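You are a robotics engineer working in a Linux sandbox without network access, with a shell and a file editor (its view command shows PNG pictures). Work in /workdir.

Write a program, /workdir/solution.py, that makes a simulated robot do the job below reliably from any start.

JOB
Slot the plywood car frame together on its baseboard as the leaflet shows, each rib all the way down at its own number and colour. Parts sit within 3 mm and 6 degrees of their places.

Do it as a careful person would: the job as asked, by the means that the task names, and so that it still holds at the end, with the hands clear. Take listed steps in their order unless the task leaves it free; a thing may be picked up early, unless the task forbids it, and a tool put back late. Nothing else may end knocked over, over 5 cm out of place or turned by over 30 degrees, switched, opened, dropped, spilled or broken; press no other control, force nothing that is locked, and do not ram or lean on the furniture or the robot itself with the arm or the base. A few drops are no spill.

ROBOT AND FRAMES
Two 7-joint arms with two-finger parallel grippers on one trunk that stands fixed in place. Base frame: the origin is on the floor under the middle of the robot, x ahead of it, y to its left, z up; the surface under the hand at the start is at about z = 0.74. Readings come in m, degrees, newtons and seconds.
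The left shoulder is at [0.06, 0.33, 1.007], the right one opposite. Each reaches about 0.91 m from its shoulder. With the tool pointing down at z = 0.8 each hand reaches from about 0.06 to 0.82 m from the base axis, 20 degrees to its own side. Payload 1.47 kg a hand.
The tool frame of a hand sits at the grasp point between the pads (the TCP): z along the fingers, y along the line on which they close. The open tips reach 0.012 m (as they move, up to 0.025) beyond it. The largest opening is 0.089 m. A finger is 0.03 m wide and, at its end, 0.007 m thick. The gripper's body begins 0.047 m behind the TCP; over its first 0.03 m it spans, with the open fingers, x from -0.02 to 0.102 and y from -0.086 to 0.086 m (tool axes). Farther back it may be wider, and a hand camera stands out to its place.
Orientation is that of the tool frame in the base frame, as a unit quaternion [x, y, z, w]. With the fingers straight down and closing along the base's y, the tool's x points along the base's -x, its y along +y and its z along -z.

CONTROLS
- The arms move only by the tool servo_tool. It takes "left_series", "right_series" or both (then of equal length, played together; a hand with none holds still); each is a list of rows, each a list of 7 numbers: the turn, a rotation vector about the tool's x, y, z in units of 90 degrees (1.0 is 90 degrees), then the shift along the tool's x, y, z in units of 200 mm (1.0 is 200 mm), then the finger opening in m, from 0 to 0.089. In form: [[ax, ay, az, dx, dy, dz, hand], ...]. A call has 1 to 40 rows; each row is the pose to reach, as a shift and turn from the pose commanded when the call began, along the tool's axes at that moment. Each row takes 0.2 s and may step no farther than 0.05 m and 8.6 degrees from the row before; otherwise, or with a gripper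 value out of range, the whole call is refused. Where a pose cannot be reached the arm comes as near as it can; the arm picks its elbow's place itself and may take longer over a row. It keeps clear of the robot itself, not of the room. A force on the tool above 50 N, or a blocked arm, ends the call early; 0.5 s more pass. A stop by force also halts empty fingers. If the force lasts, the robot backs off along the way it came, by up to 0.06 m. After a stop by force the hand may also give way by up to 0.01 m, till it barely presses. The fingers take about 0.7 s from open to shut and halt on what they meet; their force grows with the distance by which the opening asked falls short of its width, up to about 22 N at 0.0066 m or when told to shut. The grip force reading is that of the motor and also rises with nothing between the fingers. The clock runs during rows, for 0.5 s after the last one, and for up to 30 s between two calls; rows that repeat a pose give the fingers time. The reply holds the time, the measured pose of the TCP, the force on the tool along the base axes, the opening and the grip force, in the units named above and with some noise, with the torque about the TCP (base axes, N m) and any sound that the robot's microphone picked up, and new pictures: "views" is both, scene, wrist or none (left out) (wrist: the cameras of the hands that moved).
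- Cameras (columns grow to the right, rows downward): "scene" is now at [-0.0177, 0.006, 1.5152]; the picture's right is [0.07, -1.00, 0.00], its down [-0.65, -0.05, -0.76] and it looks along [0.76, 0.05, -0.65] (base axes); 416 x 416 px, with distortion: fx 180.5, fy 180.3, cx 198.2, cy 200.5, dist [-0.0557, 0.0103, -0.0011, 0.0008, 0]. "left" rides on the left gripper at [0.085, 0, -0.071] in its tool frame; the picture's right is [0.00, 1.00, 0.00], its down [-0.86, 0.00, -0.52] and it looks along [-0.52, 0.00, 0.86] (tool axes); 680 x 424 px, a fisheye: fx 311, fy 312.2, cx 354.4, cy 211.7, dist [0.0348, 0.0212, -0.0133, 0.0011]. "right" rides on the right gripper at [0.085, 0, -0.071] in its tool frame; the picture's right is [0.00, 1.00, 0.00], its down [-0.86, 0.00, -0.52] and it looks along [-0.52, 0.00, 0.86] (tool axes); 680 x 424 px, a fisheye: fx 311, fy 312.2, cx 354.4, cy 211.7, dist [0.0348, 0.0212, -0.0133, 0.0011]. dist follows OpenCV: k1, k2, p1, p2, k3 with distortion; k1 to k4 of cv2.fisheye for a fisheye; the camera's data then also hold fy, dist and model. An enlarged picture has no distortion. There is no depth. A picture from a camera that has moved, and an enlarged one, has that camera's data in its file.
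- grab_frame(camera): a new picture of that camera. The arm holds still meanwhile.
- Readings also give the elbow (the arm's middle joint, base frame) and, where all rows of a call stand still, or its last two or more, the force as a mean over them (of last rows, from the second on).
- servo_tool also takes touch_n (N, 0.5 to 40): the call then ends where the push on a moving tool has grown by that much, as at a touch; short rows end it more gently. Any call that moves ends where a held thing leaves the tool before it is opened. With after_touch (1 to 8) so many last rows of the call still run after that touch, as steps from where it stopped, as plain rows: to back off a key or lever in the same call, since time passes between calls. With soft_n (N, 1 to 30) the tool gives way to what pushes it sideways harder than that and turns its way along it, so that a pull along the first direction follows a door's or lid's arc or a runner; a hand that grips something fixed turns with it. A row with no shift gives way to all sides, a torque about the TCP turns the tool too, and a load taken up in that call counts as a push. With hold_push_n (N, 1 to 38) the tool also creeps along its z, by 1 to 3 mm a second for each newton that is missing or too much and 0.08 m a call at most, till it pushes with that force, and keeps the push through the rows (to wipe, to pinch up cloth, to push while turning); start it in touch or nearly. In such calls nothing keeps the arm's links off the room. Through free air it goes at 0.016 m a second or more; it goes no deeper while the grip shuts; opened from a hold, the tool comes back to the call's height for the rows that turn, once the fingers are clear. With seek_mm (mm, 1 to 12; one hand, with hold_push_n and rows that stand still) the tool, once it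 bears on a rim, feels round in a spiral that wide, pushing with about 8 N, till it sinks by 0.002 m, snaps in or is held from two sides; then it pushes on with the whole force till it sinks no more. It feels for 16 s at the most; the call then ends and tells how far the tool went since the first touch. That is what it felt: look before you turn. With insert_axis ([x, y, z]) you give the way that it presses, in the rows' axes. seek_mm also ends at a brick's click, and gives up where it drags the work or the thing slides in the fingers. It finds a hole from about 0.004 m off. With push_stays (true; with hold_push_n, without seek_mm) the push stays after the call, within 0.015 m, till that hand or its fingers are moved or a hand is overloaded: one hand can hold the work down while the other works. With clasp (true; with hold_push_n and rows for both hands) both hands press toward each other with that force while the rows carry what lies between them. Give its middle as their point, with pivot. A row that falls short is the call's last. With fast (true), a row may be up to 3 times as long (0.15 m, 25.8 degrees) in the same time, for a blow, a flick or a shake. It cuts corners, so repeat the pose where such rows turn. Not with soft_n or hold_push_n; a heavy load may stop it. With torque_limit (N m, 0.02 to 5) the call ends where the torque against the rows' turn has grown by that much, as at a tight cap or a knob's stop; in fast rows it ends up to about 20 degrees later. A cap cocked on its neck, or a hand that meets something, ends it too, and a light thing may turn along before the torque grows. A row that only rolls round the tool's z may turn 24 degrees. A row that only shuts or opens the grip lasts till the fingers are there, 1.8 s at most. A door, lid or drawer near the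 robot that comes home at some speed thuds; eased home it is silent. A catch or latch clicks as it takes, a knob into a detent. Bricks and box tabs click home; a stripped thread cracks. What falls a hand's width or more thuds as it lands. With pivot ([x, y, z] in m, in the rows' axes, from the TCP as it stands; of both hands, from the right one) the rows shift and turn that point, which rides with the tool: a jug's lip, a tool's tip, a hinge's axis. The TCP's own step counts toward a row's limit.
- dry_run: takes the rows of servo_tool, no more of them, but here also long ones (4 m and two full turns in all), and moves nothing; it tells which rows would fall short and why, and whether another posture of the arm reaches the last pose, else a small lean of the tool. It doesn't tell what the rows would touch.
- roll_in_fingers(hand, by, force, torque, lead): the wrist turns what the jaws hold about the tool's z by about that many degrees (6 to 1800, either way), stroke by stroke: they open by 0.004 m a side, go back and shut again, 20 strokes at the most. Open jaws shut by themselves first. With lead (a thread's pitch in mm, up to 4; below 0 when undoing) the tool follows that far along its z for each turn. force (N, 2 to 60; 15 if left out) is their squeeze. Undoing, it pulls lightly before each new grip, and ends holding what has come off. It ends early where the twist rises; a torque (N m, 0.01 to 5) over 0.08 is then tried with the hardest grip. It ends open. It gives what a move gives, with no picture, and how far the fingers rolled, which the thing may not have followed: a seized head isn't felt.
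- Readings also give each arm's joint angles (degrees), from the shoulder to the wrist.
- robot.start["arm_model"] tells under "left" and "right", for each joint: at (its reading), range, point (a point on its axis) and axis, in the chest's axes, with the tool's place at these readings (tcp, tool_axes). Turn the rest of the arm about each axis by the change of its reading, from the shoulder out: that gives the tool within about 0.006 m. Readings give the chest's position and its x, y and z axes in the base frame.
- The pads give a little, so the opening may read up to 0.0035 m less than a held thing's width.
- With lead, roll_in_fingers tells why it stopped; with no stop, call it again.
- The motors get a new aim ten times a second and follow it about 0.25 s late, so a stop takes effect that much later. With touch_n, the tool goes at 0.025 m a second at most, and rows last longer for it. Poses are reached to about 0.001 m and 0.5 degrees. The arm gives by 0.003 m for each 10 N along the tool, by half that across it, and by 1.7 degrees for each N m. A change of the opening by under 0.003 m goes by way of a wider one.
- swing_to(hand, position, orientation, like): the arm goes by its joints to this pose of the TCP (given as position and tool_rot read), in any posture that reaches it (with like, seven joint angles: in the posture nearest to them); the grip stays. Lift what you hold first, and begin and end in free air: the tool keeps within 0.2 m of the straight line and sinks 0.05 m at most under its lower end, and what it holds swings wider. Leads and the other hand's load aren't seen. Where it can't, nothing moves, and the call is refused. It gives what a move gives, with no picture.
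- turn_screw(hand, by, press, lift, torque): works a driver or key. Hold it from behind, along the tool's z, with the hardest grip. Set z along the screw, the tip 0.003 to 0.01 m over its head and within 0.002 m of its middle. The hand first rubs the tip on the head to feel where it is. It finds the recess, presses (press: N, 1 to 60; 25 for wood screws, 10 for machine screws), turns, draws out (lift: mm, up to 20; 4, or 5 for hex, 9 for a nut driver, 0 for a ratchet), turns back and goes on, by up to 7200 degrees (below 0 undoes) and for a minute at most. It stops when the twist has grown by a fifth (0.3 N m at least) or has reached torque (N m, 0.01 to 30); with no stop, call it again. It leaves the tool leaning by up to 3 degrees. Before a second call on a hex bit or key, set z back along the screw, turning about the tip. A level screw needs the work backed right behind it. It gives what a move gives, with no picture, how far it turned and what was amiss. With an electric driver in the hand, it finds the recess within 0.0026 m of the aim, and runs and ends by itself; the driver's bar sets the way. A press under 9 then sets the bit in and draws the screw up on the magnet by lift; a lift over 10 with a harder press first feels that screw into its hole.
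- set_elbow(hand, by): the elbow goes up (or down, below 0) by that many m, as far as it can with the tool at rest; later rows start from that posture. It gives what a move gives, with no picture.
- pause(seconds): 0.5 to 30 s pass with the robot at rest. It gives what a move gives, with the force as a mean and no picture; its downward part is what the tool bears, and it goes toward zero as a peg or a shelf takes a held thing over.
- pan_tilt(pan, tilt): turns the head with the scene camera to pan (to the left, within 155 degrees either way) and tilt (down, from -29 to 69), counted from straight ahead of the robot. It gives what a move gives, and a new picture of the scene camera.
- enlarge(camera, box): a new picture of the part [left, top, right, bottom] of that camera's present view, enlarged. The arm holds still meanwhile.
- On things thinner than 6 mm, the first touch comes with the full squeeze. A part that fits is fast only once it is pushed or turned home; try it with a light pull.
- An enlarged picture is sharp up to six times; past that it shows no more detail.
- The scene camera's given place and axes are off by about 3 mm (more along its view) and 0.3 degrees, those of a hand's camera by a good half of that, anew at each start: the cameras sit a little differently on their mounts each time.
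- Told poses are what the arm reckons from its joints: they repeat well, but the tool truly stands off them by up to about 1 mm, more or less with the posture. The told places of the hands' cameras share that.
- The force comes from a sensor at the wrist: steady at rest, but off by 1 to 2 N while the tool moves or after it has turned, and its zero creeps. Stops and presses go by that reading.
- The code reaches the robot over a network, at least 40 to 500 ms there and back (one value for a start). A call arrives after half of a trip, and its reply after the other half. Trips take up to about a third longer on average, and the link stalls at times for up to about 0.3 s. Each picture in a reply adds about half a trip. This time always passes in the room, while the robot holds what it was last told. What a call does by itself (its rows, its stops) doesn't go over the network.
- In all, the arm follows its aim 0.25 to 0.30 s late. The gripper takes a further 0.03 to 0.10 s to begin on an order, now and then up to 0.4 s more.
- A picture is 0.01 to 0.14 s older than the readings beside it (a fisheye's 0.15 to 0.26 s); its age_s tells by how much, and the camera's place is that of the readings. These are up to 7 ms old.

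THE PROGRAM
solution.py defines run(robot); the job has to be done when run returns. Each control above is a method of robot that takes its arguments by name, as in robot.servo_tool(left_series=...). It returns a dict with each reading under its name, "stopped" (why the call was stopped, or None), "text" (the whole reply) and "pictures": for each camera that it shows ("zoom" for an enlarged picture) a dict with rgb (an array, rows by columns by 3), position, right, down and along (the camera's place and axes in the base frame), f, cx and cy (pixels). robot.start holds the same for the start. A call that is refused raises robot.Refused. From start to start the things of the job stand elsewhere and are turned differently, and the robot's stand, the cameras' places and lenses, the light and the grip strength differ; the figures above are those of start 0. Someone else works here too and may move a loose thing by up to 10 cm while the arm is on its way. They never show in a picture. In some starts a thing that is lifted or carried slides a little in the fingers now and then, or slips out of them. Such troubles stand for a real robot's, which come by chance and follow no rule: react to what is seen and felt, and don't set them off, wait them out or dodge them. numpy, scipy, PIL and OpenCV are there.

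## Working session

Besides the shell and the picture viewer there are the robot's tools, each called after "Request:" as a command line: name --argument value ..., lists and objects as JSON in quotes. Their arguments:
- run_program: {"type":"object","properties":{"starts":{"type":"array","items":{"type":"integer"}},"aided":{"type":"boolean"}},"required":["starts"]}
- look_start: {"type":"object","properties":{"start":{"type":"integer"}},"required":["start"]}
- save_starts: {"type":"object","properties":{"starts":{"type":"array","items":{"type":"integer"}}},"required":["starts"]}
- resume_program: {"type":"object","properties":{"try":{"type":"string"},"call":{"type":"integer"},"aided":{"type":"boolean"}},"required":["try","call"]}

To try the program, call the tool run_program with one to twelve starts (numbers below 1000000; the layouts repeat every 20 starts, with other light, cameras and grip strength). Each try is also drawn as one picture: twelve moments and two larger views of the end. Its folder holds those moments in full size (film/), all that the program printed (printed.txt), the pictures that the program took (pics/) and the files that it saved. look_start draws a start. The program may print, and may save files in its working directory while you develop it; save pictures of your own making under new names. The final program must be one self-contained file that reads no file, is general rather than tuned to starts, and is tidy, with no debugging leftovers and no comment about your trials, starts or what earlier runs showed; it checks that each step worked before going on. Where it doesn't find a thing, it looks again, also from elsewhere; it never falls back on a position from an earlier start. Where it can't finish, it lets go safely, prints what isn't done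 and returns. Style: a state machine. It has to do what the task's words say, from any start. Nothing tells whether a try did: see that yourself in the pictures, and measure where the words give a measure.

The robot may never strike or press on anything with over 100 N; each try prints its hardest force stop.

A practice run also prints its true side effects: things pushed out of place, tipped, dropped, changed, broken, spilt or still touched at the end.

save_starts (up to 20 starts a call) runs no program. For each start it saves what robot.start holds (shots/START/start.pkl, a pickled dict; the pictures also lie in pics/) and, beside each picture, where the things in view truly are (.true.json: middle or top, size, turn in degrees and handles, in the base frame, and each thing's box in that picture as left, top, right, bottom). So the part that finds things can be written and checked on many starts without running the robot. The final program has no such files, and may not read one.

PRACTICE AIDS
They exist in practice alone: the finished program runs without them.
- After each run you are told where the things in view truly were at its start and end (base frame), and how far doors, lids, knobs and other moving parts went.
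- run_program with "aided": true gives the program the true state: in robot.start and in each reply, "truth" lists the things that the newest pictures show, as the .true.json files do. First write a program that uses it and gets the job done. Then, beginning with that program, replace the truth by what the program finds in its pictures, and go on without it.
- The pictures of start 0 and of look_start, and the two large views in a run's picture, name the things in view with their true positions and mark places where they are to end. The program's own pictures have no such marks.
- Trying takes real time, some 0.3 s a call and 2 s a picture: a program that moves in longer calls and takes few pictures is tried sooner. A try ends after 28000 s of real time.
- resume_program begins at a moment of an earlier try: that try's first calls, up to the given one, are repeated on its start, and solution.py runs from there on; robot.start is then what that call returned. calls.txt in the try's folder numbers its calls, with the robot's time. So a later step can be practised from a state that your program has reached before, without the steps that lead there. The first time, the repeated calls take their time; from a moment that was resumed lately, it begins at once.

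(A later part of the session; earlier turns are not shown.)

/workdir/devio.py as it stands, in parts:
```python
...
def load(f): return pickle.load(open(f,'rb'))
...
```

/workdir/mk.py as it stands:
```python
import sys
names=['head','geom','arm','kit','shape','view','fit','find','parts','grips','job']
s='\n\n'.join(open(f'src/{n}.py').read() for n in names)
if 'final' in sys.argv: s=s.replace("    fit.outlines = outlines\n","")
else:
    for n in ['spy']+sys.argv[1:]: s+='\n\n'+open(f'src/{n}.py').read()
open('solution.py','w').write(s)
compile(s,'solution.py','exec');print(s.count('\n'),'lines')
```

```bash
cd /workdir && python mk.py res && ls runs | tail -20 && cat src/spy.py
```

```text
1878 lines
019_start34
019_start35
019_start40
019_start44
019_start45
019_start47
019_start48
019_start50
020_start0
020_start1
020_start10
020_start11
020_start2
020_start3
020_start5
020_start6
020_start8
020_start9
021_start3
022_start3
# ==== dev only
import pickle,time
class Spy:
    def __init__(s,robot):
        s.robot=robot;s.start=robot.start;s.last=robot.start;s.Refused=robot.Refused;s.known={};s.log=[];s.n=0;s.notes=[]
        s.see(robot.start.get('truth',[]))
    def see(s,truth):
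        pr=[e for e in truth if 'side' in e['name']]
        if len(pr)==2: s.known['prof']=pr
        elif pr and 'prof' in s.known:
            k=int(np.argmin([np.linalg.norm(np.array(pr[0]['centre'])-e['centre']) for e in s.known['prof']]));s.known['prof']=list(s.known['prof']);s.known['prof'][k]=pr[0]
        for e in truth: s.known[e['name'].replace(' taped','')]=e
    def __getattr__(s,n):
        def call(**kw):
            s.n+=1
            r=getattr(s.robot,n)(**kw);s.log.append((n,kw,r))
            if 'clock' in r: s.last=r
            if 'truth' in r: s.see(r['truth'])
            if r.get('stopped') and 'as was asked' not in r['stopped']: print('   STOP',s.n,r['clock'],r['stopped'][11:70])
            if 'fell short' in r['text'] or 'would meet' in r['text']: print('   SHORT',s.n,[l for l in r['text'].split('\n') if 'short' in l or 'would meet' in l][0][:120])
            return r
        return call
def f1(a): return '['+' '.join('%.1f'%x for x in a)+']'
def off(spy,b):
    if b.pose is None: return 'None'
    n=getattr(b,'name','grooved baseboard');c=apply(b.pose,b.shape.middle)
    e=min(spy.known['prof'],key=lambda e:np.linalg.norm(c-e['centre'])) if 'profile' in n and 'prof' in spy.known else spy.known.get(n)
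    if e is None: return f1(c*1e3)
    y=(math.degrees(yaw_of(b.pose))-e.get('yaw',0)+(45 if n[0:3]=='gro' else 90))%(90 if n[0:3]=='gro' else 180)-(45 if n[0:3]=='gro' else 90)
    return f1([*(c-e['centre'])*1e3,y,math.degrees(math.acos(min(1,b.pose[2,2])))-e.get('tilt',0)])
_settle=settle;SHARES=[]
def settle(*a,**k):
    r=_settle(*a,**k);SHARES.append(r);return r
def run(robot):
    spy=Spy(robot);job=Job(spy);out=open('dev.txt','w');job.spy=spy
    def wrap(name):
        f=getattr(job,name)
        def g(*a):
            SHARES.clear();p=job.todo[0] if job.todo else None;r='EXC';n0=spy.n
            try:
                r=f(*a);return r
            finally:
                a=job.arm;line=f"{n0}-{spy.n} {spy.last['clock']:.0f}s {name}>{getattr(r,'__name__',r)} {p.name.split()[0] if p else ''} {a.side[0]} sh{np.round(SHARES[-6:],2).tolist()}"
                if p and name in('locate','search','align','verify','hand_over'): line+=f' part{off(spy,p)}'
                if name in('survey','align','verify','follow_board'): line+=f' board{off(spy,job.board)}'
                if name in('align','verify','straighten') and job.profiles: line+=f' prof{f1(job.profile_offset()*1e3)}'
                if name=='survey': line+=''.join(f'\n   {q.name} {off(spy,q)}' for q in job.todo)+''.join(f'\n   cam {f1(c.pose[:3,3]*1e3)} {f1(np.degrees(turn_of(c.pose)))} {c.white}' for c in(job.arms[0].camera,job.arms[1].camera,job.head_camera))
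                if name=='grasp' and job.grip is not None: G=job.grip.tool;line+=f' w={a.width*1e3:.1f}/{job.grip.width*1e3:.0f} at={G[0,3]*1e3:.0f},{G[2,3]*1e3:.0f} d={job.grip.depth*1e3:.0f} sc={gap(G,job.grip.entry)[1]:.0f} lean={math.degrees(math.acos(min(1,-G[2,2]))):.0f} z={f1(a.pose[:3,2])}'+(' RELAY' if job.relay else '')
                if name in('lift','carry','hand_over'): line+=f' w={a.width*1e3:.1f}'
                if name=='insert': line+=f' short={1e3*(a.pose[2,3]-job.seated_tool()[2,3]):.1f} F={a.force}'
                if name=='verify' and p.pose is not None: d=inv(job.board.pose@p.seat)@p.ways_round(job.board)[0];line+=f' seat{f1(d[:3,3]*1e3)}{f1(np.degrees(turn_of(d)))}'
                out.write(line+'\n');out.flush()
                spy.notes.append(dict(n0=n0,n=spy.n,state=name,next=getattr(r,'__name__',r),part=p and p.name,arm=a.side,board=job.board.pose,todo={q.name:q.pose for q in job.todo+job.__dict__.get('left',[])},done={q.part.name:q.on_board for q in job.done},holders=[h.pose for h in job.holders],cams=[(c.pose,c.white) for c in(job.arms[0].camera,job.arms[1].camera,job.head_camera)],truth=dict(spy.known),grip=job.grip and job.grip.tool))
        g.__name__=name;setattr(job,name,g)
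    for name in STATES:
        if hasattr(job,name): wrap(name)
    if 'HOOK' in globals(): HOOK(job,spy)
    import builtins;pr=builtins.print
    globals()['print']=lambda *a:(out.write(' '.join(map(str,a))+'\n'),None if 'in its place' in str(a[0]) or 'HOOK' in globals() and 'frame' not in str(a[0]) and 'RESULT' not in str(a[0]) else pr(*a))
    try: job.run()
    finally:
        if type(robot).__name__!='R':
            def slim(r): return {k:({n:{a:b for a,b in p.items() if a!='rgb'} for n,p in v.items()} if k=='pictures' else v) for k,v in r.items()}
            import gzip
            with gzip.open('notes.pkl.gz','wb') as f: pickle.dump(spy.notes,f)
            with gzip.open('log.pkl.gz','wb') as f: pickle.dump((slim(robot.start),[(n,kw,slim(r)) for n,kw,r in spy.log]),f)
STATES='survey locate search grasp lift carry align follow_board insert release verify recover put_back finish give_up straighten hand_over shove'.split()
```

Request:
resume_program --try "020_start1" --call 152 --aided true

```text
start 1: the program ran to its end; ended at 349 s after 37 calls; force stops 0; side effects: none; picture: runs/023_start1/film.png
truly, at the start (base frame, m): side profile middle [0.603, 0.345, 0.803], turned -90.0 degrees; side profile middle [0.603, -0.035, 0.803], turned -90.0 degrees; red taped rib middle [0.485, 0.445, 0.775], turned 0.0 degrees; orange taped rib middle [0.485, -0.18, 0.78], turned 0.0 degrees; yellow taped rib middle [0.485, -0.09, 0.784], turned 0.0 degrees; green taped rib middle [0.485, 0.535, 0.796], turned 0.0 degrees; teal taped rib middle [0.485, -0.135, 0.8], turned 0.0 degrees; blue taped rib middle [0.485, 0.4, 0.797], turned 0.0 degrees; purple taped rib middle [0.485, -0.225, 0.789], turned 0.0 degrees; black taped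 rib middle [0.485, 0.49, 0.784], turned 0.0 degrees; grooved baseboard middle [0.45, 0.155, 0.762], turned -90.0 degrees; frame board middle [0.485, 0.155, 0.752], turned -90.0 degrees; frame leaflet middle [0.774, 0.248, 0.873], turned -91.0 degrees
truly, at the end (base frame, m): side profile middle [0.416, 0.154, 0.815], turned -90.0 degrees; side profile middle [0.484, 0.155, 0.815], turned -90.0 degrees; red taped rib middle [0.484, 0.368, 0.764], turned 0.0 degrees; orange taped rib middle [0.485, -0.18, 0.78], turned 0.0 degrees; yellow taped rib middle [0.485, -0.09, 0.784], turned 0.0 degrees; green taped rib middle [0.485, 0.535, 0.796], turned 0.0 degrees; teal taped rib middle [0.485, -0.135, 0.8], turned 0.0 degrees; blue taped rib middle [0.485, 0.4, 0.797], turned 0.0 degrees; purple taped rib middle [0.485, -0.225, 0.789], turned 0.0 degrees; black taped rib middle [0.485, 0.49, 0.784], turned 0.0 degrees; frame leaflet middle [0.774, 0.248, 0.873], turned -91.0 degrees; grooved baseboard middle [0.45, 0.155, 0.762], turned -90.0 degrees; frame board middle [0.485, 0.155, 0.752], turned -90.0 degrees
0-13 249s search>locate red l sh[0.92, 0.87, 0.88, 0.87, 0.33, 0.38] part[0.6 -0.0 -0.9 -0.1 -0.0]
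13-13 249s locate>shove red l sh[] part[0.6 -0.0 -0.9 -0.1 -0.0]
13-19 296s shove>search red l sh[]
19-34 314s search>locate red l sh[0.8, 0.94, 0.94, 0.94, 0.27, 0.43] part[1.0 -0.3 -0.1 0.0 -0.2]
34-34 314s locate>shove red l sh[] part[1.0 -0.3 -0.1 0.0 -0.2]
34-34 314s shove>EXC red l sh[]
Not finished, because no hand can get at the red rib. Not in place: red rib, orange rib, yellow rib, green rib, teal rib, blue rib, purple rib, black rib.
34-37 349s give_up>None red l sh[]
```

Request:
resume_program --try "020_start2" --call 271 --aided true

```text
start 2: the program ran to its end; ended at 1163 s after 211 calls; force stops 0; side effects: none; picture: runs/024_start2/film.png
truly, at the start (base frame, m): side profile middle [0.703, 0.345, 0.803], turned -90.0 degrees; side profile middle [0.703, -0.035, 0.803], turned -90.0 degrees; red taped rib middle [0.585, 0.445, 0.775], turned 0.0 degrees; orange taped rib middle [0.585, -0.18, 0.78], turned 0.0 degrees; yellow taped rib middle [0.585, -0.09, 0.784], turned 0.0 degrees; green taped rib middle [0.585, 0.535, 0.796], turned 0.0 degrees; teal taped rib middle [0.585, -0.135, 0.8], turned 0.0 degrees; blue taped rib middle [0.585, 0.4, 0.797], turned 0.0 degrees; purple taped rib middle [0.585, -0.225, 0.789], turned 0.0 degrees; black taped rib middle [0.585, 0.49, 0.784], turned 0.0 degrees; grooved baseboard middle [0.55, 0.155, 0.762], turned -90.0 degrees; frame board middle [0.585, 0.155, 0.752], turned -90.0 degrees
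truly, at the end (base frame, m): side profile middle [0.516, 0.155, 0.815], turned -90.0 degrees; side profile middle [0.584, 0.155, 0.815], turned -90.0 degrees; red taped rib middle [0.55, 0.015, 0.795], turned 0.0 degrees; orange taped rib middle [0.55, 0.055, 0.8], turned 0.0 degrees; yellow taped rib middle [0.567, -0.079, 0.769], turned -18.0 degrees; green taped rib middle [0.585, 0.535, 0.796], turned 0.0 degrees; teal taped rib middle [0.585, -0.135, 0.8], turned 0.0 degrees; blue taped rib middle [0.585, 0.4, 0.797], turned 0.0 degrees; purple taped rib middle [0.585, -0.225, 0.789], turned 0.0 degrees; black taped rib middle [0.585, 0.49, 0.784], turned 0.0 degrees; grooved baseboard middle [0.55, 0.155, 0.762], turned -90.0 degrees; frame board middle [0.585, 0.155, 0.752], turned -90.0 degrees
: stopped (right hand): the arm was blocked (forearm on something outside); the commanded pose is now the measured one.
124-126 917s recover>search yellow r sh[]
126-140 940s search>locate yellow r sh[0.79, 0.9, 0.9, 0.9, 0.27, 0.24] part[-0.1 0.4 0.6 -0.0 -0.9]
   STOP 141 972.6 ght hand): the arm was blocked (forearm on something outsid
140-141 973s locate>EXC yellow r sh[] part[-0.1 0.4 0.6 -0.0 -0.9]
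Trouble: the right arm was stopped: stopped (right hand): the arm was blocked (forearm on something outside); the commanded pose is now the measured one.
141-143 975s recover>search yellow r sh[]
143-157 996s search>locate yellow r sh[0.81, 0.91, 0.91, 0.9, 0.31, 0.25] part[-0.1 0.3 0.7 0.0 -0.9]
   STOP 158 1018.2 ght hand): the arm was blocked; the commanded pose is now t
157-158 1018s locate>EXC yellow r sh[] part[-0.1 0.3 0.7 0.0 -0.9]
Trouble: the right arm was stopped: stopped (right hand): the arm was blocked; the commanded pose is now the measured one.
158-160 1021s recover>search yellow r sh[]
160-174 1042s search>locate yellow r sh[0.81, 0.89, 0.89, 0.88, 0.4, 0.33] part[-0.0 0.4 0.6 -0.1 -0.5]
   STOP 175 1065.3 ght hand): the arm was blocked (forearm on something outsid
174-175 1065s locate>EXC yellow r sh[] part[-0.0 0.4 0.6 -0.1 -0.5]
Trouble: the right arm was stopped: stopped (right hand): the arm was blocked (forearm on something outside); the commanded pose is now the measured one.
175-177 1068s recover>search yellow r sh[]
177-191 1089s search>locate yellow r sh[0.78, 0.91, 0.91, 0.91, 0.33, 0.44] part[-0.2 0.3 0.4 -0.0 -1.1]
   STOP 192 1112.8 ght hand): the arm was blocked; the commanded pose is now t
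191-192 1113s locate>EXC yellow r sh[] part[-0.2 0.3 0.4 -0.0 -1.1]
Trouble: the right arm was stopped: stopped (right hand): the arm was blocked; the commanded pose is now the measured one.
192-194 1115s recover>search yellow r sh[]
194-208 1136s search>locate yellow r sh[0.81, 0.91, 0.9, 0.9, 0.32, 0.42] part[-0.1 0.4 0.5 -0.1 -0.8]
   STOP 209 1158.0 ght hand): the arm was blocked (forearm on something outsid
208-209 1158s locate>EXC yellow r sh[] part[-0.1 0.4 0.5 -0.1 -0.8]
Trouble: the right arm was stopped: stopped (right hand): the arm was blocked (forearm on something outside); the commanded pose is now the measured one.
209-209 1158s recover>EXC yellow r sh[]
Not finished, because too many tries have failed. Not in place: yellow rib, green rib, teal rib, blue rib, purple rib, black rib.
209-211 1163s give_up>None yellow r sh[]
```

Request:
resume_program --try "020_start5" --call 80 --aided true

```text
start 5: the program ran to its end; ended at 214 s after 40 calls; force stops 0; side effects: none; picture: runs/025_start5/film.png
truly, at the start (base frame, m): side profile middle [0.753, 0.245, 0.803], turned -90.0 degrees; side profile middle [0.753, -0.135, 0.803], turned -90.0 degrees; red taped rib middle [0.635, 0.345, 0.775], turned 0.0 degrees; orange taped rib middle [0.635, -0.28, 0.78], turned 0.0 degrees; yellow taped rib middle [0.635, -0.19, 0.784], turned 0.0 degrees; green taped rib middle [0.635, 0.435, 0.796], turned 0.0 degrees; teal taped rib middle [0.635, -0.235, 0.8], turned 0.0 degrees; blue taped rib middle [0.635, 0.3, 0.797], turned 0.0 degrees; purple taped rib middle [0.635, -0.325, 0.789], turned 0.0 degrees; black taped rib middle [0.635, 0.39, 0.784], turned 0.0 degrees; grooved baseboard middle [0.6, 0.055, 0.762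], turned -90.0 degrees; frame board middle [0.635, 0.055, 0.752], turned -90.0 degrees
truly, at the end (base frame, m): side profile middle [0.566, 0.055, 0.815], turned -90.0 degrees; side profile middle [0.634, 0.055, 0.815], turned -90.0 degrees; red taped rib middle [0.635, 0.345, 0.775], turned 0.0 degrees; orange taped rib middle [0.635, -0.28, 0.78], turned 0.0 degrees; yellow taped rib middle [0.632, -0.19, 0.784], turned 3.0 degrees; green taped rib middle [0.635, 0.435, 0.796], turned 0.0 degrees; teal taped rib middle [0.635, -0.235, 0.8], turned 0.0 degrees; blue taped rib middle [0.635, 0.3, 0.797], turned 0.0 degrees; purple taped rib middle [0.635, -0.325, 0.789], turned 0.0 degrees; black taped rib middle [0.635, 0.39, 0.784], turned 0.0 degrees; grooved baseboard middle [0.6, 0.055, 0.762], turned -90.0 degrees; frame board middle [0.635, 0.055, 0.752], turned -90.0 degrees; frame leaflet middle [0.98, 0.05, 0.873], turned -97.0 degrees
0-14 151s search>locate second r sh[0.45, 0.88, 0.81, 0.76, 0.38, 0.34] part[-1.3 0.2 -1.2 0.6 -0.1]
14-21 184s locate>grasp second r sh[] part[-1.3 0.1 -1.5 0.6 -0.2]
21-23 193s grasp>lift second r sh[] w=8.7/6 at=13,115 d=8 sc=40 lean=25 z=[0.4 0.3 -0.8]
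23-24 198s lift>carry second r sh[] w=6.0
24-25 200s carry>align second r sh[] w=6.0
25-33 206s align>insert second r sh[0.93, 0.89, 0.84, 0.94, 0.93, 0.93] part[-1.4 -1.4 -0.4 0.1 0.5] board[-1.6 -1.0 -0.1 0.2 0.0] prof[0.5 0.5 -0.5]
33-34 209s insert>release second r sh[] short=-0.6 F=[-0.2  0.1  0.3]
34-36 212s release>verify second r sh[]
The second side profile is in its place.
36-40 214s verify>locate second r sh[0.87, 0.47, 0.94] part[-1.8 -0.2 -1.5 0.1 0.3] board[-2.1 0.1 -0.3 0.1 0.0] prof[0.3 -0.2 -0.0] seat[0.4 -0.0 -0.7][-0.3 -0.0 -0.0]
```

```bash
cd /workdir && head -30 runs/024_start2/dev.txt | cut -c1-220; cat lg.py; head -40 runs/024_start2/calls.txt | cut -c1-200 | tail -5; wc -l runs/024_start2/calls.txt
```

```text
0-13 540s search>locate yellow r sh[0.86, 0.91, 0.91, 0.9, 0.52, 0.31] part[0.2 0.3 -0.1 -0.6 0.4]
   STOP 14 573.1 ght hand): the arm was blocked; the commanded pose is now t
13-14 573s locate>EXC yellow r sh[] part[0.2 0.3 -0.1 -0.6 0.4]
Trouble: the right arm was stopped: stopped (right hand): the arm was blocked; the commanded pose is now the measured one.
14-16 576s recover>search yellow r sh[]
16-30 598s search>locate yellow r sh[0.82, 0.9, 0.9, 0.9, 0.56, 0.28] part[0.2 0.4 -0.0 -0.5 -0.0]
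30-37 636s locate>grasp yellow r sh[] part[0.1 0.3 -0.1 -0.4 0.3]
37-40 651s grasp>lift yellow r sh[] w=12.3/6 at=-66,71 d=12 sc=30 lean=60 z=[0.8 0.3 -0.6] RELAY
40-41 655s lift>carry yellow r sh[] w=5.9
41-43 659s carry>EXC yellow r sh[] w=5.9
Trouble: it found no way there; nothing moved.
43-44 661s recover>carry yellow r sh[]
44-46 662s carry>EXC yellow r sh[] w=5.9
Trouble: it found no way there; nothing moved.
46-47 664s recover>carry yellow r sh[]
47-49 665s carry>EXC yellow r sh[] w=5.9
Trouble: it found no way there; nothing moved.
49-50 667s recover>carry yellow r sh[]
50-52 668s carry>EXC yellow r sh[] w=5.9
Trouble: it found no way there; nothing moved.
52-53 670s recover>put_back yellow r sh[]
53-57 684s put_back>search yellow r sh[]
57-72 709s search>locate yellow r sh[0.82, 0.9, 0.9, 0.89, 0.33, 0.24] part[-0.1 0.4 0.6 -0.0 -0.8]
   STOP 73 742.7 ght hand): the arm was blocked; the commanded pose is now t
72-73 743s locate>EXC yellow r sh[] part[-0.1 0.4 0.6 -0.0 -0.8]
Trouble: the right arm was stopped: stopped (right hand): the arm was blocked; the commanded pose is now the measured one.
73-75 746s recover>search yellow r sh[]
75-89 768s search>locate yellow r sh[0.83, 0.91, 0.91, 0.91, 0.31, 0.28] part[-0.1 0.4 0.5 -0.0 -0.7]
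   STOP 90 801.1 ght hand): the arm was blocked; the commanded pose is now t
89-90 801s locate>EXC yellow r sh[] part[-0.1 0.4 0.5 -0.0 -0.7]
"""log lines: run name from to"""
import gzip,pickle,sys,numpy as np
st,log=pickle.load(gzip.open(f'runs/{sys.argv[1]}/log.pkl.gz'));nm=sys.argv[2].split(',')
for k in range(int(sys.argv[3]),min(int(sys.argv[4]),len(log))+1):
    n,kw,r=log[k-1];h='left' if 'left_series' in kw or kw.get('hand')=='left' else 'right' if 'right_series' in kw or kw.get('hand')=='right' else None
    s=f'{k} {n[:5]} '
    if h: s+=f"{r['clock']} {h[0]} n{len(kw.get(h+'_series',[]))} p{np.round(np.array(r[h+'_position'])*1e3).astype(int).tolist()} F{r[h+'_wrist_force']} w{r[h+'_grip_width']*1e3:.1f} g{r[h+'_grasp_force']} "+(r['stopped'] or '')[8:60]+' '.join(l[:60] for l in r['text'].split('\n') if 'sound' in l.lower() or 'thud' in l)
    s+=' '.join(f"{e['name'][:3]}{[round(x*1e3) for x in e['centre']]} y{e.get('yaw')} t{e.get('tilt')}" for e in r.get('truth',[]) if any(x in e['name'] for x in nm) and (not h or k%1==0))
    if len(s)>14: print(s)
36 88.7 s swing_to
37 90.4 s servo_tool
38 91.8 s pause
39 92.4 s grab_frame
40 94.2 s servo_tool
478 runs/024_start2/calls.txt
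```

View /workdir/runs/024_start2/film.png

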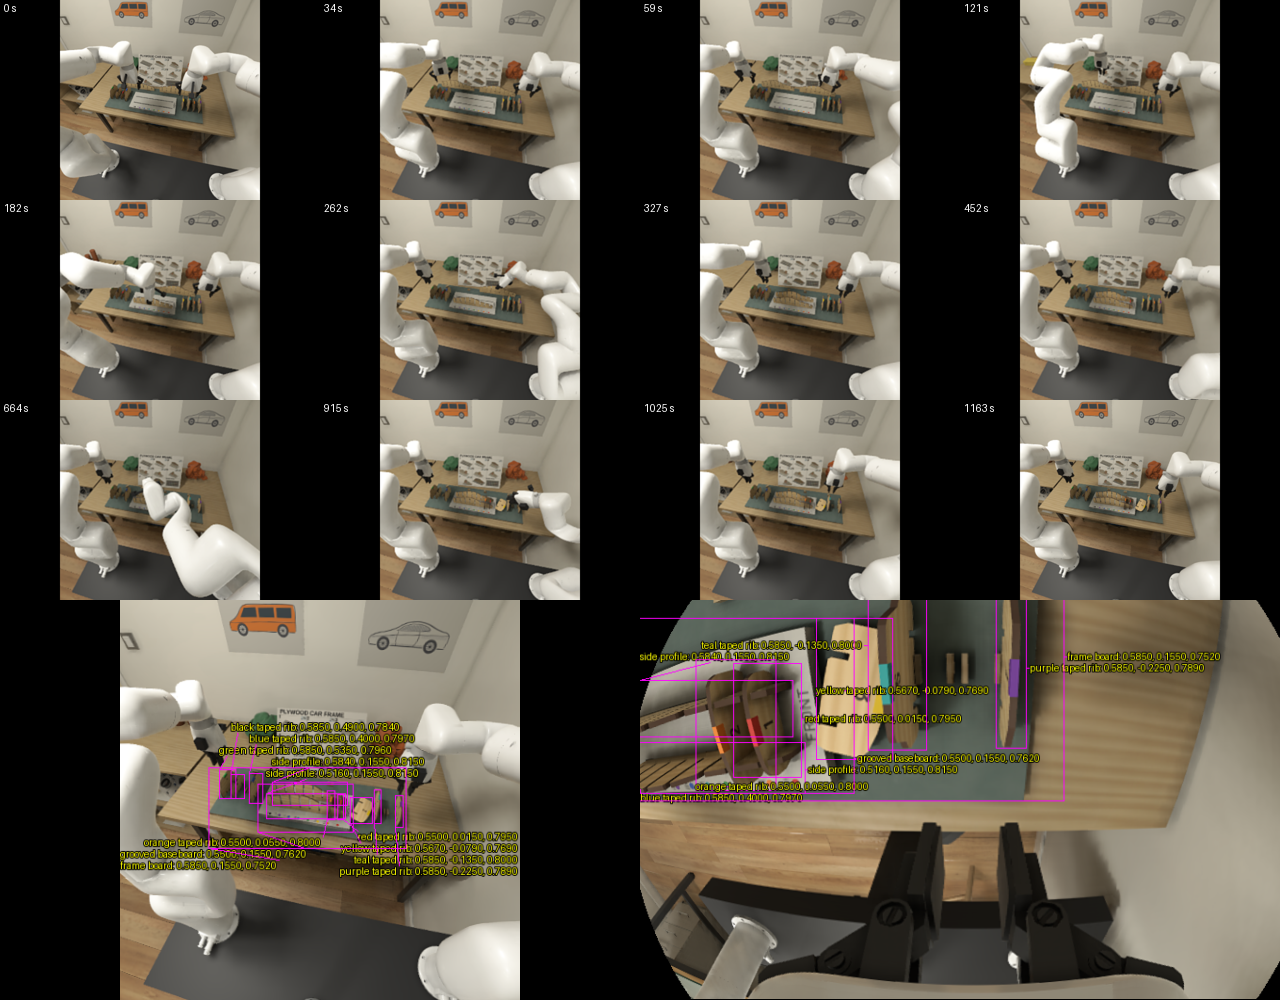

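```bash
cd /workdir && cat > t31.py <<'E'
import gzip,pickle,sys,numpy as np
from scipy.spatial.transform import Rotation as R
st,log=pickle.load(gzip.open(f'runs/{sys.argv[1]}/log.pkl.gz'))
for k in map(int,sys.argv[2].split(',')):
    n,kw,r=log[k-1];h='left' if 'left_series' in kw or kw.get('hand')=='left' else 'right'
    print(k,n,{a:np.round(b,2).tolist() for a,b in kw.items() if a in('position','like')}, 'z',np.round(R.from_quat(kw['orientation']).as_matrix()[:,2],2) if 'orientation' in kw else '')
    print('   pos',r[h+'_position'],'z',np.round(R.from_quat(r[h+'_tool_rot']).as_matrix()[:,2],2),'elbow',r[h+'_elbow'],r[h+'_joint angles'],(r['stopped'] or '')[:80])
E
python t31.py 024_start2 10,14,15,16,31,32,38,41,42,43,44,73,90,141; cat src/shape.py | sed -n 140,195p; python - <<'E'
import pickle
s=pickle.load(open('/workdir/shots/0/start.pkl','rb'))
print(s['arm_model']['right'])
E
```

```text
10 grab_frame {} z 
    shape.silhouette = inside[shape.distance(inside) < -2 * MM], ring + outward * 7 * MM
    if tape:
        ends = np.array([(-1.0, 0.0, 0.0), (1.0, 0.0, 0.0)])
        strip = spread(*(ends * TAPE_HALF + UP * height), 9 * MM)
        shape.add_patches(strip, UP, tape, 2.0)
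        shape.marks.append((tape, UP * height))
        for way in (ACROSS, -ACROSS):
            shape.add_patches(strip + way * PLY / 2 - UP * TAPE_DROP / 2, way, tape, 2.0)
    return shape


def baseboard():
    half_width, half_length, height = 88 * MM, 190 * MM, 20 * MM
    shape = Shape([(-half_width, -height), (half_width, -height), (half_width, 0), (-half_width, 0)], 2 * half_length)
    corners = np.array([(-1, -1, 0), (1, -1, 0), (1, 1, 0), (-1, 1, 0)]) * (half_width, half_length, 0.0)
    for a, b in zip(corners, np.roll(corners, -1, axis=0)):
        outward = np.cross(unit(b - a), UP)
        shape.add_edge(spread(a, b, 5 * MM, 3 * MM), UP, outward, -outward, -UP, (WHITE_OUTLINE, -1, WHITE_OUTLINE))
        shape.add_patches(spread(a, b, 40 * MM) - outward * 4 * MM, UP, "white", 0.5)
    angles = np.linspace(0, 2 * math.pi, 10, endpoint=False)
    ring = np.c_[np.cos(angles), np.sin(angles), np.zeros(10)]
    for colour, station in zip(COLOURS, STATIONS):
        dot = np.array([DOT_X, station, 0.0])
        shape.add_edge(dot + ring * DOT_RADIUS, UP, UP, ring, -ring, (-1, -1, WHITE_OUTLINE))
        shape.add_patches(dot, UP, colour, 2.0)
        shape.marks.append((colour, dot))
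    return shape


@lru_cache
def gripper(opening_mm):
    """The room that the hand takes up, as (shape, pose in the tool frame)."""
    pad, tip = opening_mm / 2, fingertip(opening_mm * MM) / MM
    finger = [(pad, tip), (pad, tip - 40), (0, -42), (0, -70), (pad + 16, -70), (pad + 16, tip - 42),
              (pad + 8, tip - 38), (pad + 7, tip)]
    link = [(pad + 4, tip - 6), (pad + 4, -70), (pad / 2 + 58, -70), (pad + 44, tip - 58), (pad + 30, tip - 57),
            (pad + 14, tip - 27), (pad + 9, tip - 6)]
    pieces = [(Shape(np.array(outline) * MM, width * MM), pose(turn=UP * way * math.pi / 2))
              for outline, width in ((finger, 31), (link, 17)) for way in (1, -1)]
    body = [(-45, -250), (45, -250), (45, -160), (105, -160), (105, -85), (38, -75), (38, -47), (-38, -47), (-45, -160)]
    return pieces + [(Shape(np.array(body) * MM, 104 * MM), np.eye(4))]


def fingertip(opening):
    """How far the fingertips reach beyond the tool's point. The fingers swing on links."""
    return math.sqrt((55 * MM) ** 2 - (opening / 2 - 9 * MM) ** 2) - 30 * MM


def hand_at(tool, opening):
    return [Body(shape, tool @ place) for shape, place in gripper(round(max(opening, 0.0) / MM))]


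def limb(a, b):
    """The room that a link of the arm takes up between two points."""
    turn = Rotation.align_vectors([b - a], [UP])[0].as_rotvec()
    return Body(block(125, 125, -55, round(np.linalg.norm(b - a) / MM) + 55), pose(a, turn))
{'at': [83.07, -21.49, -51.24, 122.57, -17.45, 72.1, -140.68], 'range': [[-175.0, 175.0], [-116.0, 118.0], [-175.0, 175.0], [-3.0, 181.0], [-175.0, 175.0], [-95.0, 178.0], [-175.0, 175.0]], 'point': [[0.06, -0.33, 0.0], [0.06, -0.33, 0.0], [0.047, -0.4365, 0.2726], [0.0914, -0.4111, 0.2847], [0.3756, -0.2079, 0.2497], [0.3756, -0.2079, 0.2497], [0.4343, -0.1596, 0.1526]], 'axis': [[0.0, 0.0, 1.0], [-0.9927, 0.1207, 0.0], [-0.0442, -0.3636, 0.9305], [-0.5339, 0.7958, 0.2856], [0.7354, 0.6038, -0.3076], [-0.6345, 0.773, 0.0004], [-0.0004, 0.0002, -1.0]], 'slides': [False, False, False, False, False, False, False], 'tcp': [0.4342, -0.1596, 0.0028], 'tool_axes': [[-1.0, -0.001, 0.0004], [-0.001, 1.0, 0.0002], [-0.0004, 0.0002, -1.0]]}Traceback (most recent call last):
  File "/workdir/t31.py", line 7, in <module>
    print('   pos',r[h+'_position'],'z',np.round(R.from_quat(r[h+'_tool_rot']).as_matrix()[:,2],2),'elbow',r[h+'_elbow'],r[h+'_joint angles'],(r['stopped'] or '')[:80])
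                   ~^^^^^^^^^^^^^^^
KeyError: 'right_position'
```

```bash
cd /workdir && python t31.py 024_start2 14,15,16,31,32,38,41,42,44,73,90,141 2>&1 | cut -c1-250; grep -n "wall\|table" -ri shots/2/*.true.json | head -3 | cut -c1-300
```

```text
14 swing_to {'position': [0.45, -0.18, 0.97], 'like': [33.8, -26.51, 0.0, 169.75, 35.45, -19.14, -132.51]} z [ 0.75  0.28 -0.6 ]
   pos [0.449, -0.1681, 0.9721] z [ 0.74  0.29 -0.61] elbow [-0.0081, -0.3762, 1.2928] [33.9, -26.1, -0.2, 168.7, 34.1, -17.2, -131.7] stopped (right hand): the arm was blocked; the commanded pose is now the measure
15 servo_tool {} z 
   pos [0.4498, -0.1678, 0.9728] z [ 0.74  0.29 -0.61] elbow [-0.0081, -0.3762, 1.2928] [33.9, -26.1, -0.2, 168.5, 34.1, -17.1, -131.7] 
16 servo_tool {} z 
   pos [0.4498, -0.1678, 0.9728] z [ 0.74  0.29 -0.61] elbow [-0.0081, -0.3762, 1.2928] [33.9, -26.1, -0.2, 168.5, 34.1, -17.1, -131.7] 
31 swing_to {'position': [0.45, -0.18, 0.97], 'like': [35.19, -26.16, 0.0, 168.85, 40.4, -19.06, -136.79]} z [ 0.75  0.27 -0.6 ]
   pos [0.4483, -0.1774, 0.9727] z [ 0.75  0.27 -0.6 ] elbow [-0.0111, -0.3751, 1.2923] [33.0, -26.6, 0.8, 169.6, 35.9, -18.6, -133.3] 
32 servo_tool {} z 
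   pos [0.4483, -0.1765, 0.9172] z [ 0.75  0.27 -0.6 ] elbow [0.063, -0.3509, 1.3039] [47.0, -12.2, -18.8, 172.6, 16.2, -35.2, -118.9] 
38 servo_tool {} z 
   pos [0.482, -0.1318, 0.9165] z [ 0.75  0.28 -0.6 ] elbow [0.0971, -0.309, 1.3021] [48.6, -2.0, -15.3, 162.9, 19.1, -35.3, -115.3] 
41 servo_tool {} z 
   pos [0.5059, -0.1058, 0.9693] z [ 0.75  0.28 -0.6 ] elbow [0.0799, -0.3228, 1.304] [53.8, -6.5, -12.9, 152.1, 46.1, -24.6, -138.8] 
42 servo_tool {} z 
   pos [0.4502, 0.1558, 1.0519] z [ 0.75  0.28 -0.6 ] elbow [-0.041, -0.156, 1.2268] [-44.9, -41.1, 92.3, 119.1, 24.5, 14.8, -82.9] 
44 servo_tool {} z 
   pos [0.4502, 0.1557, 1.0518] z [ 0.75  0.28 -0.6 ] elbow [-0.0398, -0.1559, 1.2269] [-44.9, -41.1, 92.3, 119.1, 24.5, 14.8, -82.9] 
73 servo_tool {} z 
   pos [0.5566, -0.1184, 0.9721] z [-0. -0. -1.] elbow [0.17, -0.2868, 1.28] [19.5, 13.3, 4.0, 99.5, -1.0, 67.3, 23.7] 
90 servo_tool {} z 
   pos [0.5573, -0.1181, 0.972] z [ 0.  0. -1.] elbow [0.1688, -0.285, 1.2801] [21.7, 13.3, 1.5, 99.6, -0.3, 67.0, 23.2] 
141 servo_tool {} z 
   pos [0.5576, -0.1185, 0.9724] z [ 0.  0. -1.] elbow [0.1701, -0.285, 1.2801] [21.2, 13.3, 2.0, 99.5, -0.5, 67.2, 23.3] grep: shots/2/*.true.json: No such file or directory
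```

```bash
cd /workdir && python t31.py 024_start2 69,86,103,120,137,154 2>&1 | cut -c1-250; python - <<'E'
import gzip,pickle,glob,numpy as np
J=[]
for f in glob.glob('/workdir/runs/01[89]_*/log.pkl.gz'):
    st,log=pickle.load(gzip.open(f))
    for n,kw,r in log:
        for h in('left','right'):
            if h+'_joint angles' in r: J.append(r[h+'_joint angles'])
J=np.array(J);print(len(J));print(np.percentile(J,[0,0.1,1,50,99,99.9,100],axis=0).round())
E
```

```text
69 swing_to {'position': [0.41, -0.16, 0.97], 'like': [26.93, -38.13, 0.0, 164.95, 89.2, 15.09, -4.17]} z [ 0.57  0.58 -0.58]
   pos [0.4328, -0.1087, 1.0026] z [ 0.45  0.65 -0.61] elbow [-0.031, -0.372, 1.2874] [25.6, -29.7, 1.4, 154.5, 75.1, 23.8, -19.1] stopped (right hand): the arm was blocked; the commanded pose is now the measure
86 swing_to {'position': [0.41, -0.16, 0.97], 'like': [26.95, -38.18, 0.0, 164.98, 89.5, 15.16, -4.32]} z [ 0.57  0.58 -0.58]
   pos [0.4308, -0.1117, 0.9991] z [ 0.46  0.65 -0.61] elbow [-0.0361, -0.3639, 1.2872] [21.9, -30.2, 4.8, 155.2, 79.0, 24.7, -19.9] stopped (right hand): the arm was blocked; the commanded pose is now the measure
103 swing_to {'position': [0.41, -0.16, 0.97], 'like': [26.87, -38.46, 0.0, 165.2, 88.79, 15.09, -3.81]} z [ 0.57  0.58 -0.58]
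   pos [0.4331, -0.1083, 1.0035] z [ 0.45  0.65 -0.61] elbow [-0.0299, -0.372, 1.2881] [25.7, -29.7, 1.4, 154.4, 74.7, 23.6, -19.4] stopped (right hand): the arm was blocked (forearm on something outside); the co
120 swing_to {'position': [0.41, -0.16, 0.97], 'like': [27.03, -38.05, 0.0, 164.91, 88.43, 14.9, -3.41]} z [ 0.57  0.58 -0.59]
   pos [0.4343, -0.1095, 1.0038] z [ 0.45  0.65 -0.61] elbow [-0.03, -0.3723, 1.2881] [25.6, -29.5, 1.3, 154.2, 74.6, 23.6, -18.8] stopped (right hand): the arm was blocked (forearm on something outside); the co
137 swing_to {'position': [0.41, -0.16, 0.97], 'like': [26.96, -38.09, 0.0, 164.93, 88.81, 15.02, -3.78]} z [ 0.57  0.58 -0.58]
   pos [0.4313, -0.1124, 0.9982] z [ 0.45  0.65 -0.61] elbow [-0.035, -0.3631, 1.287] [21.8, -29.9, 4.7, 155.1, 78.4, 24.9, -19.2] stopped (right hand): the arm was blocked (forearm on something outside); the co
154 swing_to {'position': [0.41, -0.16, 0.97], 'like': [26.83, -38.1, 0.0, 164.93, 88.86, 15.14, -3.99]} z [ 0.57  0.58 -0.58]
   pos [0.4341, -0.1092, 1.004] z [ 0.45  0.65 -0.61] elbow [-0.03, -0.3719, 1.2879] [25.8, -29.6, 1.3, 154.3, 74.6, 23.4, -18.9] stopped (right hand): the arm was blocked; the commanded pose is now the measure
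10798
[[ -65.  -44.  -65.   28. -123.  -18. -157.]
 [ -36.  -33.  -50.   33.  -55.  -17. -155.]
 [ -21.  -11.  -29.   44.  -19.   29. -139.]
 [  10.   10.   -3.  106.    0.   64.   -2.]
 [  54.   54.   16.  135.   34.   86.   60.]
 [  82.   63.   25.  144.   40.   94.   88.]
 [  99.   65.   49.  151.  144.  114.  154.]]
```

```bash
cd /workdir && cat sp.py t30.py; ls runs/023_start1/pics | tail -20; python lg.py 023_start1 red 12 20
```

```text
"""sheet of logged pictures: run:call,call,..."""
from rp import *
ims=[]
for a in sys.argv[1:]:
    run,ks=a.split(':');st,log=loadlog(run)
    for k in map(int,ks.split(',')):
        k=min(i for i in range(k-1,len(log)) if log[i][2].get('pictures'));im=list(log[k][2]['pictures'].values())[0]['rgb'][...,::-1].copy()
        cv2.putText(im,f'{run[-2:]}:{k+1}',(5,20),0,.7,(0,255,255),2);ims.append(im)
sheet(ims,'v/a.png',min(3,len(ims)),620)
from t28 import *
import math
want=[tuple(a.split(':')) for a in sys.argv[1:]];MM=.001
for (run,i),s in S.items():
    if (run[9:],s['todo'][0][0][:3]) not in want: continue
    j=scene(run,s);P=m.Planner(j);part=j.part;print(run,part.name)
    for q in range(4):
        way=m.level(0,0,0,m.yaw_of(part.pose)+q*math.pi/2)[:3,0]
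        pen=[round(1e3*min(min(o.distance(b.skin).min(),b.distance(o.skin).min()) for o in P.obstacles),1) for b in (m.Body(part.shape,m.raised(m.moved(part.pose,way*d*MM),2*MM)) for d in range(0,71,10))]
        print('  ',way,np.array(pen),[sum(1 for _ in P.pushers(way,d)) for d in (.03,.06)])
184_left.json
184_left.png
187_left.json
187_left.png
192_left.json
192_left.png
195_left.json
195_left.png
208_left.json
208_left.png
211_left.json
211_left.png
215_left.json
215_left.png
218_left.json
218_left.png
12 pause red[478, 360, 767] y0.0 t59
13 grab_ red[478, 360, 767] y0.0 t59
14 swing 284.4 l n0 p[412, 354, 972] F[0.0, 0.1, 0.2] w17.9 g0.1 red[478, 360, 767] y0.0 t59
15 servo 285.7 l n3 p[412, 354, 917] F[0.0, 0.2, 0.2] w0.0 g18.4 red[478, 360, 767] y0.0 t59
16 servo 291.1 l n24 p[413, 354, 799] F[-0.2, 0.0, 0.1] w0.0 g19.1 red[478, 360, 767] y0.0 t59
17 servo 292.9 l n7 p[428, 354, 800] F[0.0, -0.2, 0.2] w0.0 g19.5 in row 5 (left hand): the force on the tool changed red[484, 368, 764] y0.0 t67
18 servo 293.7 l n1 p[427, 354, 799] F[0.1, 0.1, -0.2] w0.0 g19.0 red[484, 368, 764] y0.0 t67
19 servo 296.4 l n10 p[426, 354, 917] F[0.0, 0.1, -0.1] w0.0 g19.0 red[484, 368, 764] y0.0 t67
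20 servo 297.6 l n3 p[427, 354, 972] F[0.1, 0.1, -0.2] w0.0 g18.4 red[484, 368, 764] y0.0 t67
```

```bash
cd /workdir && python sp.py 023_start1:3,6,9,23,26,29,32 2>&1 | tail -3
```

```text
    for n,p in st['pictures'].items(): p['rgb']=cv2.imread(f'/workdir/runs/{run}/pics/000_{n}.png')[...,::-1].copy()
                                                ~~~~~~~~~~~~~~~~~~~~~~~~~~~~~~~~~~~~~~~~~~~~~~~~~~~^^^^^^^^^^
TypeError: 'NoneType' object is not subscriptable
```

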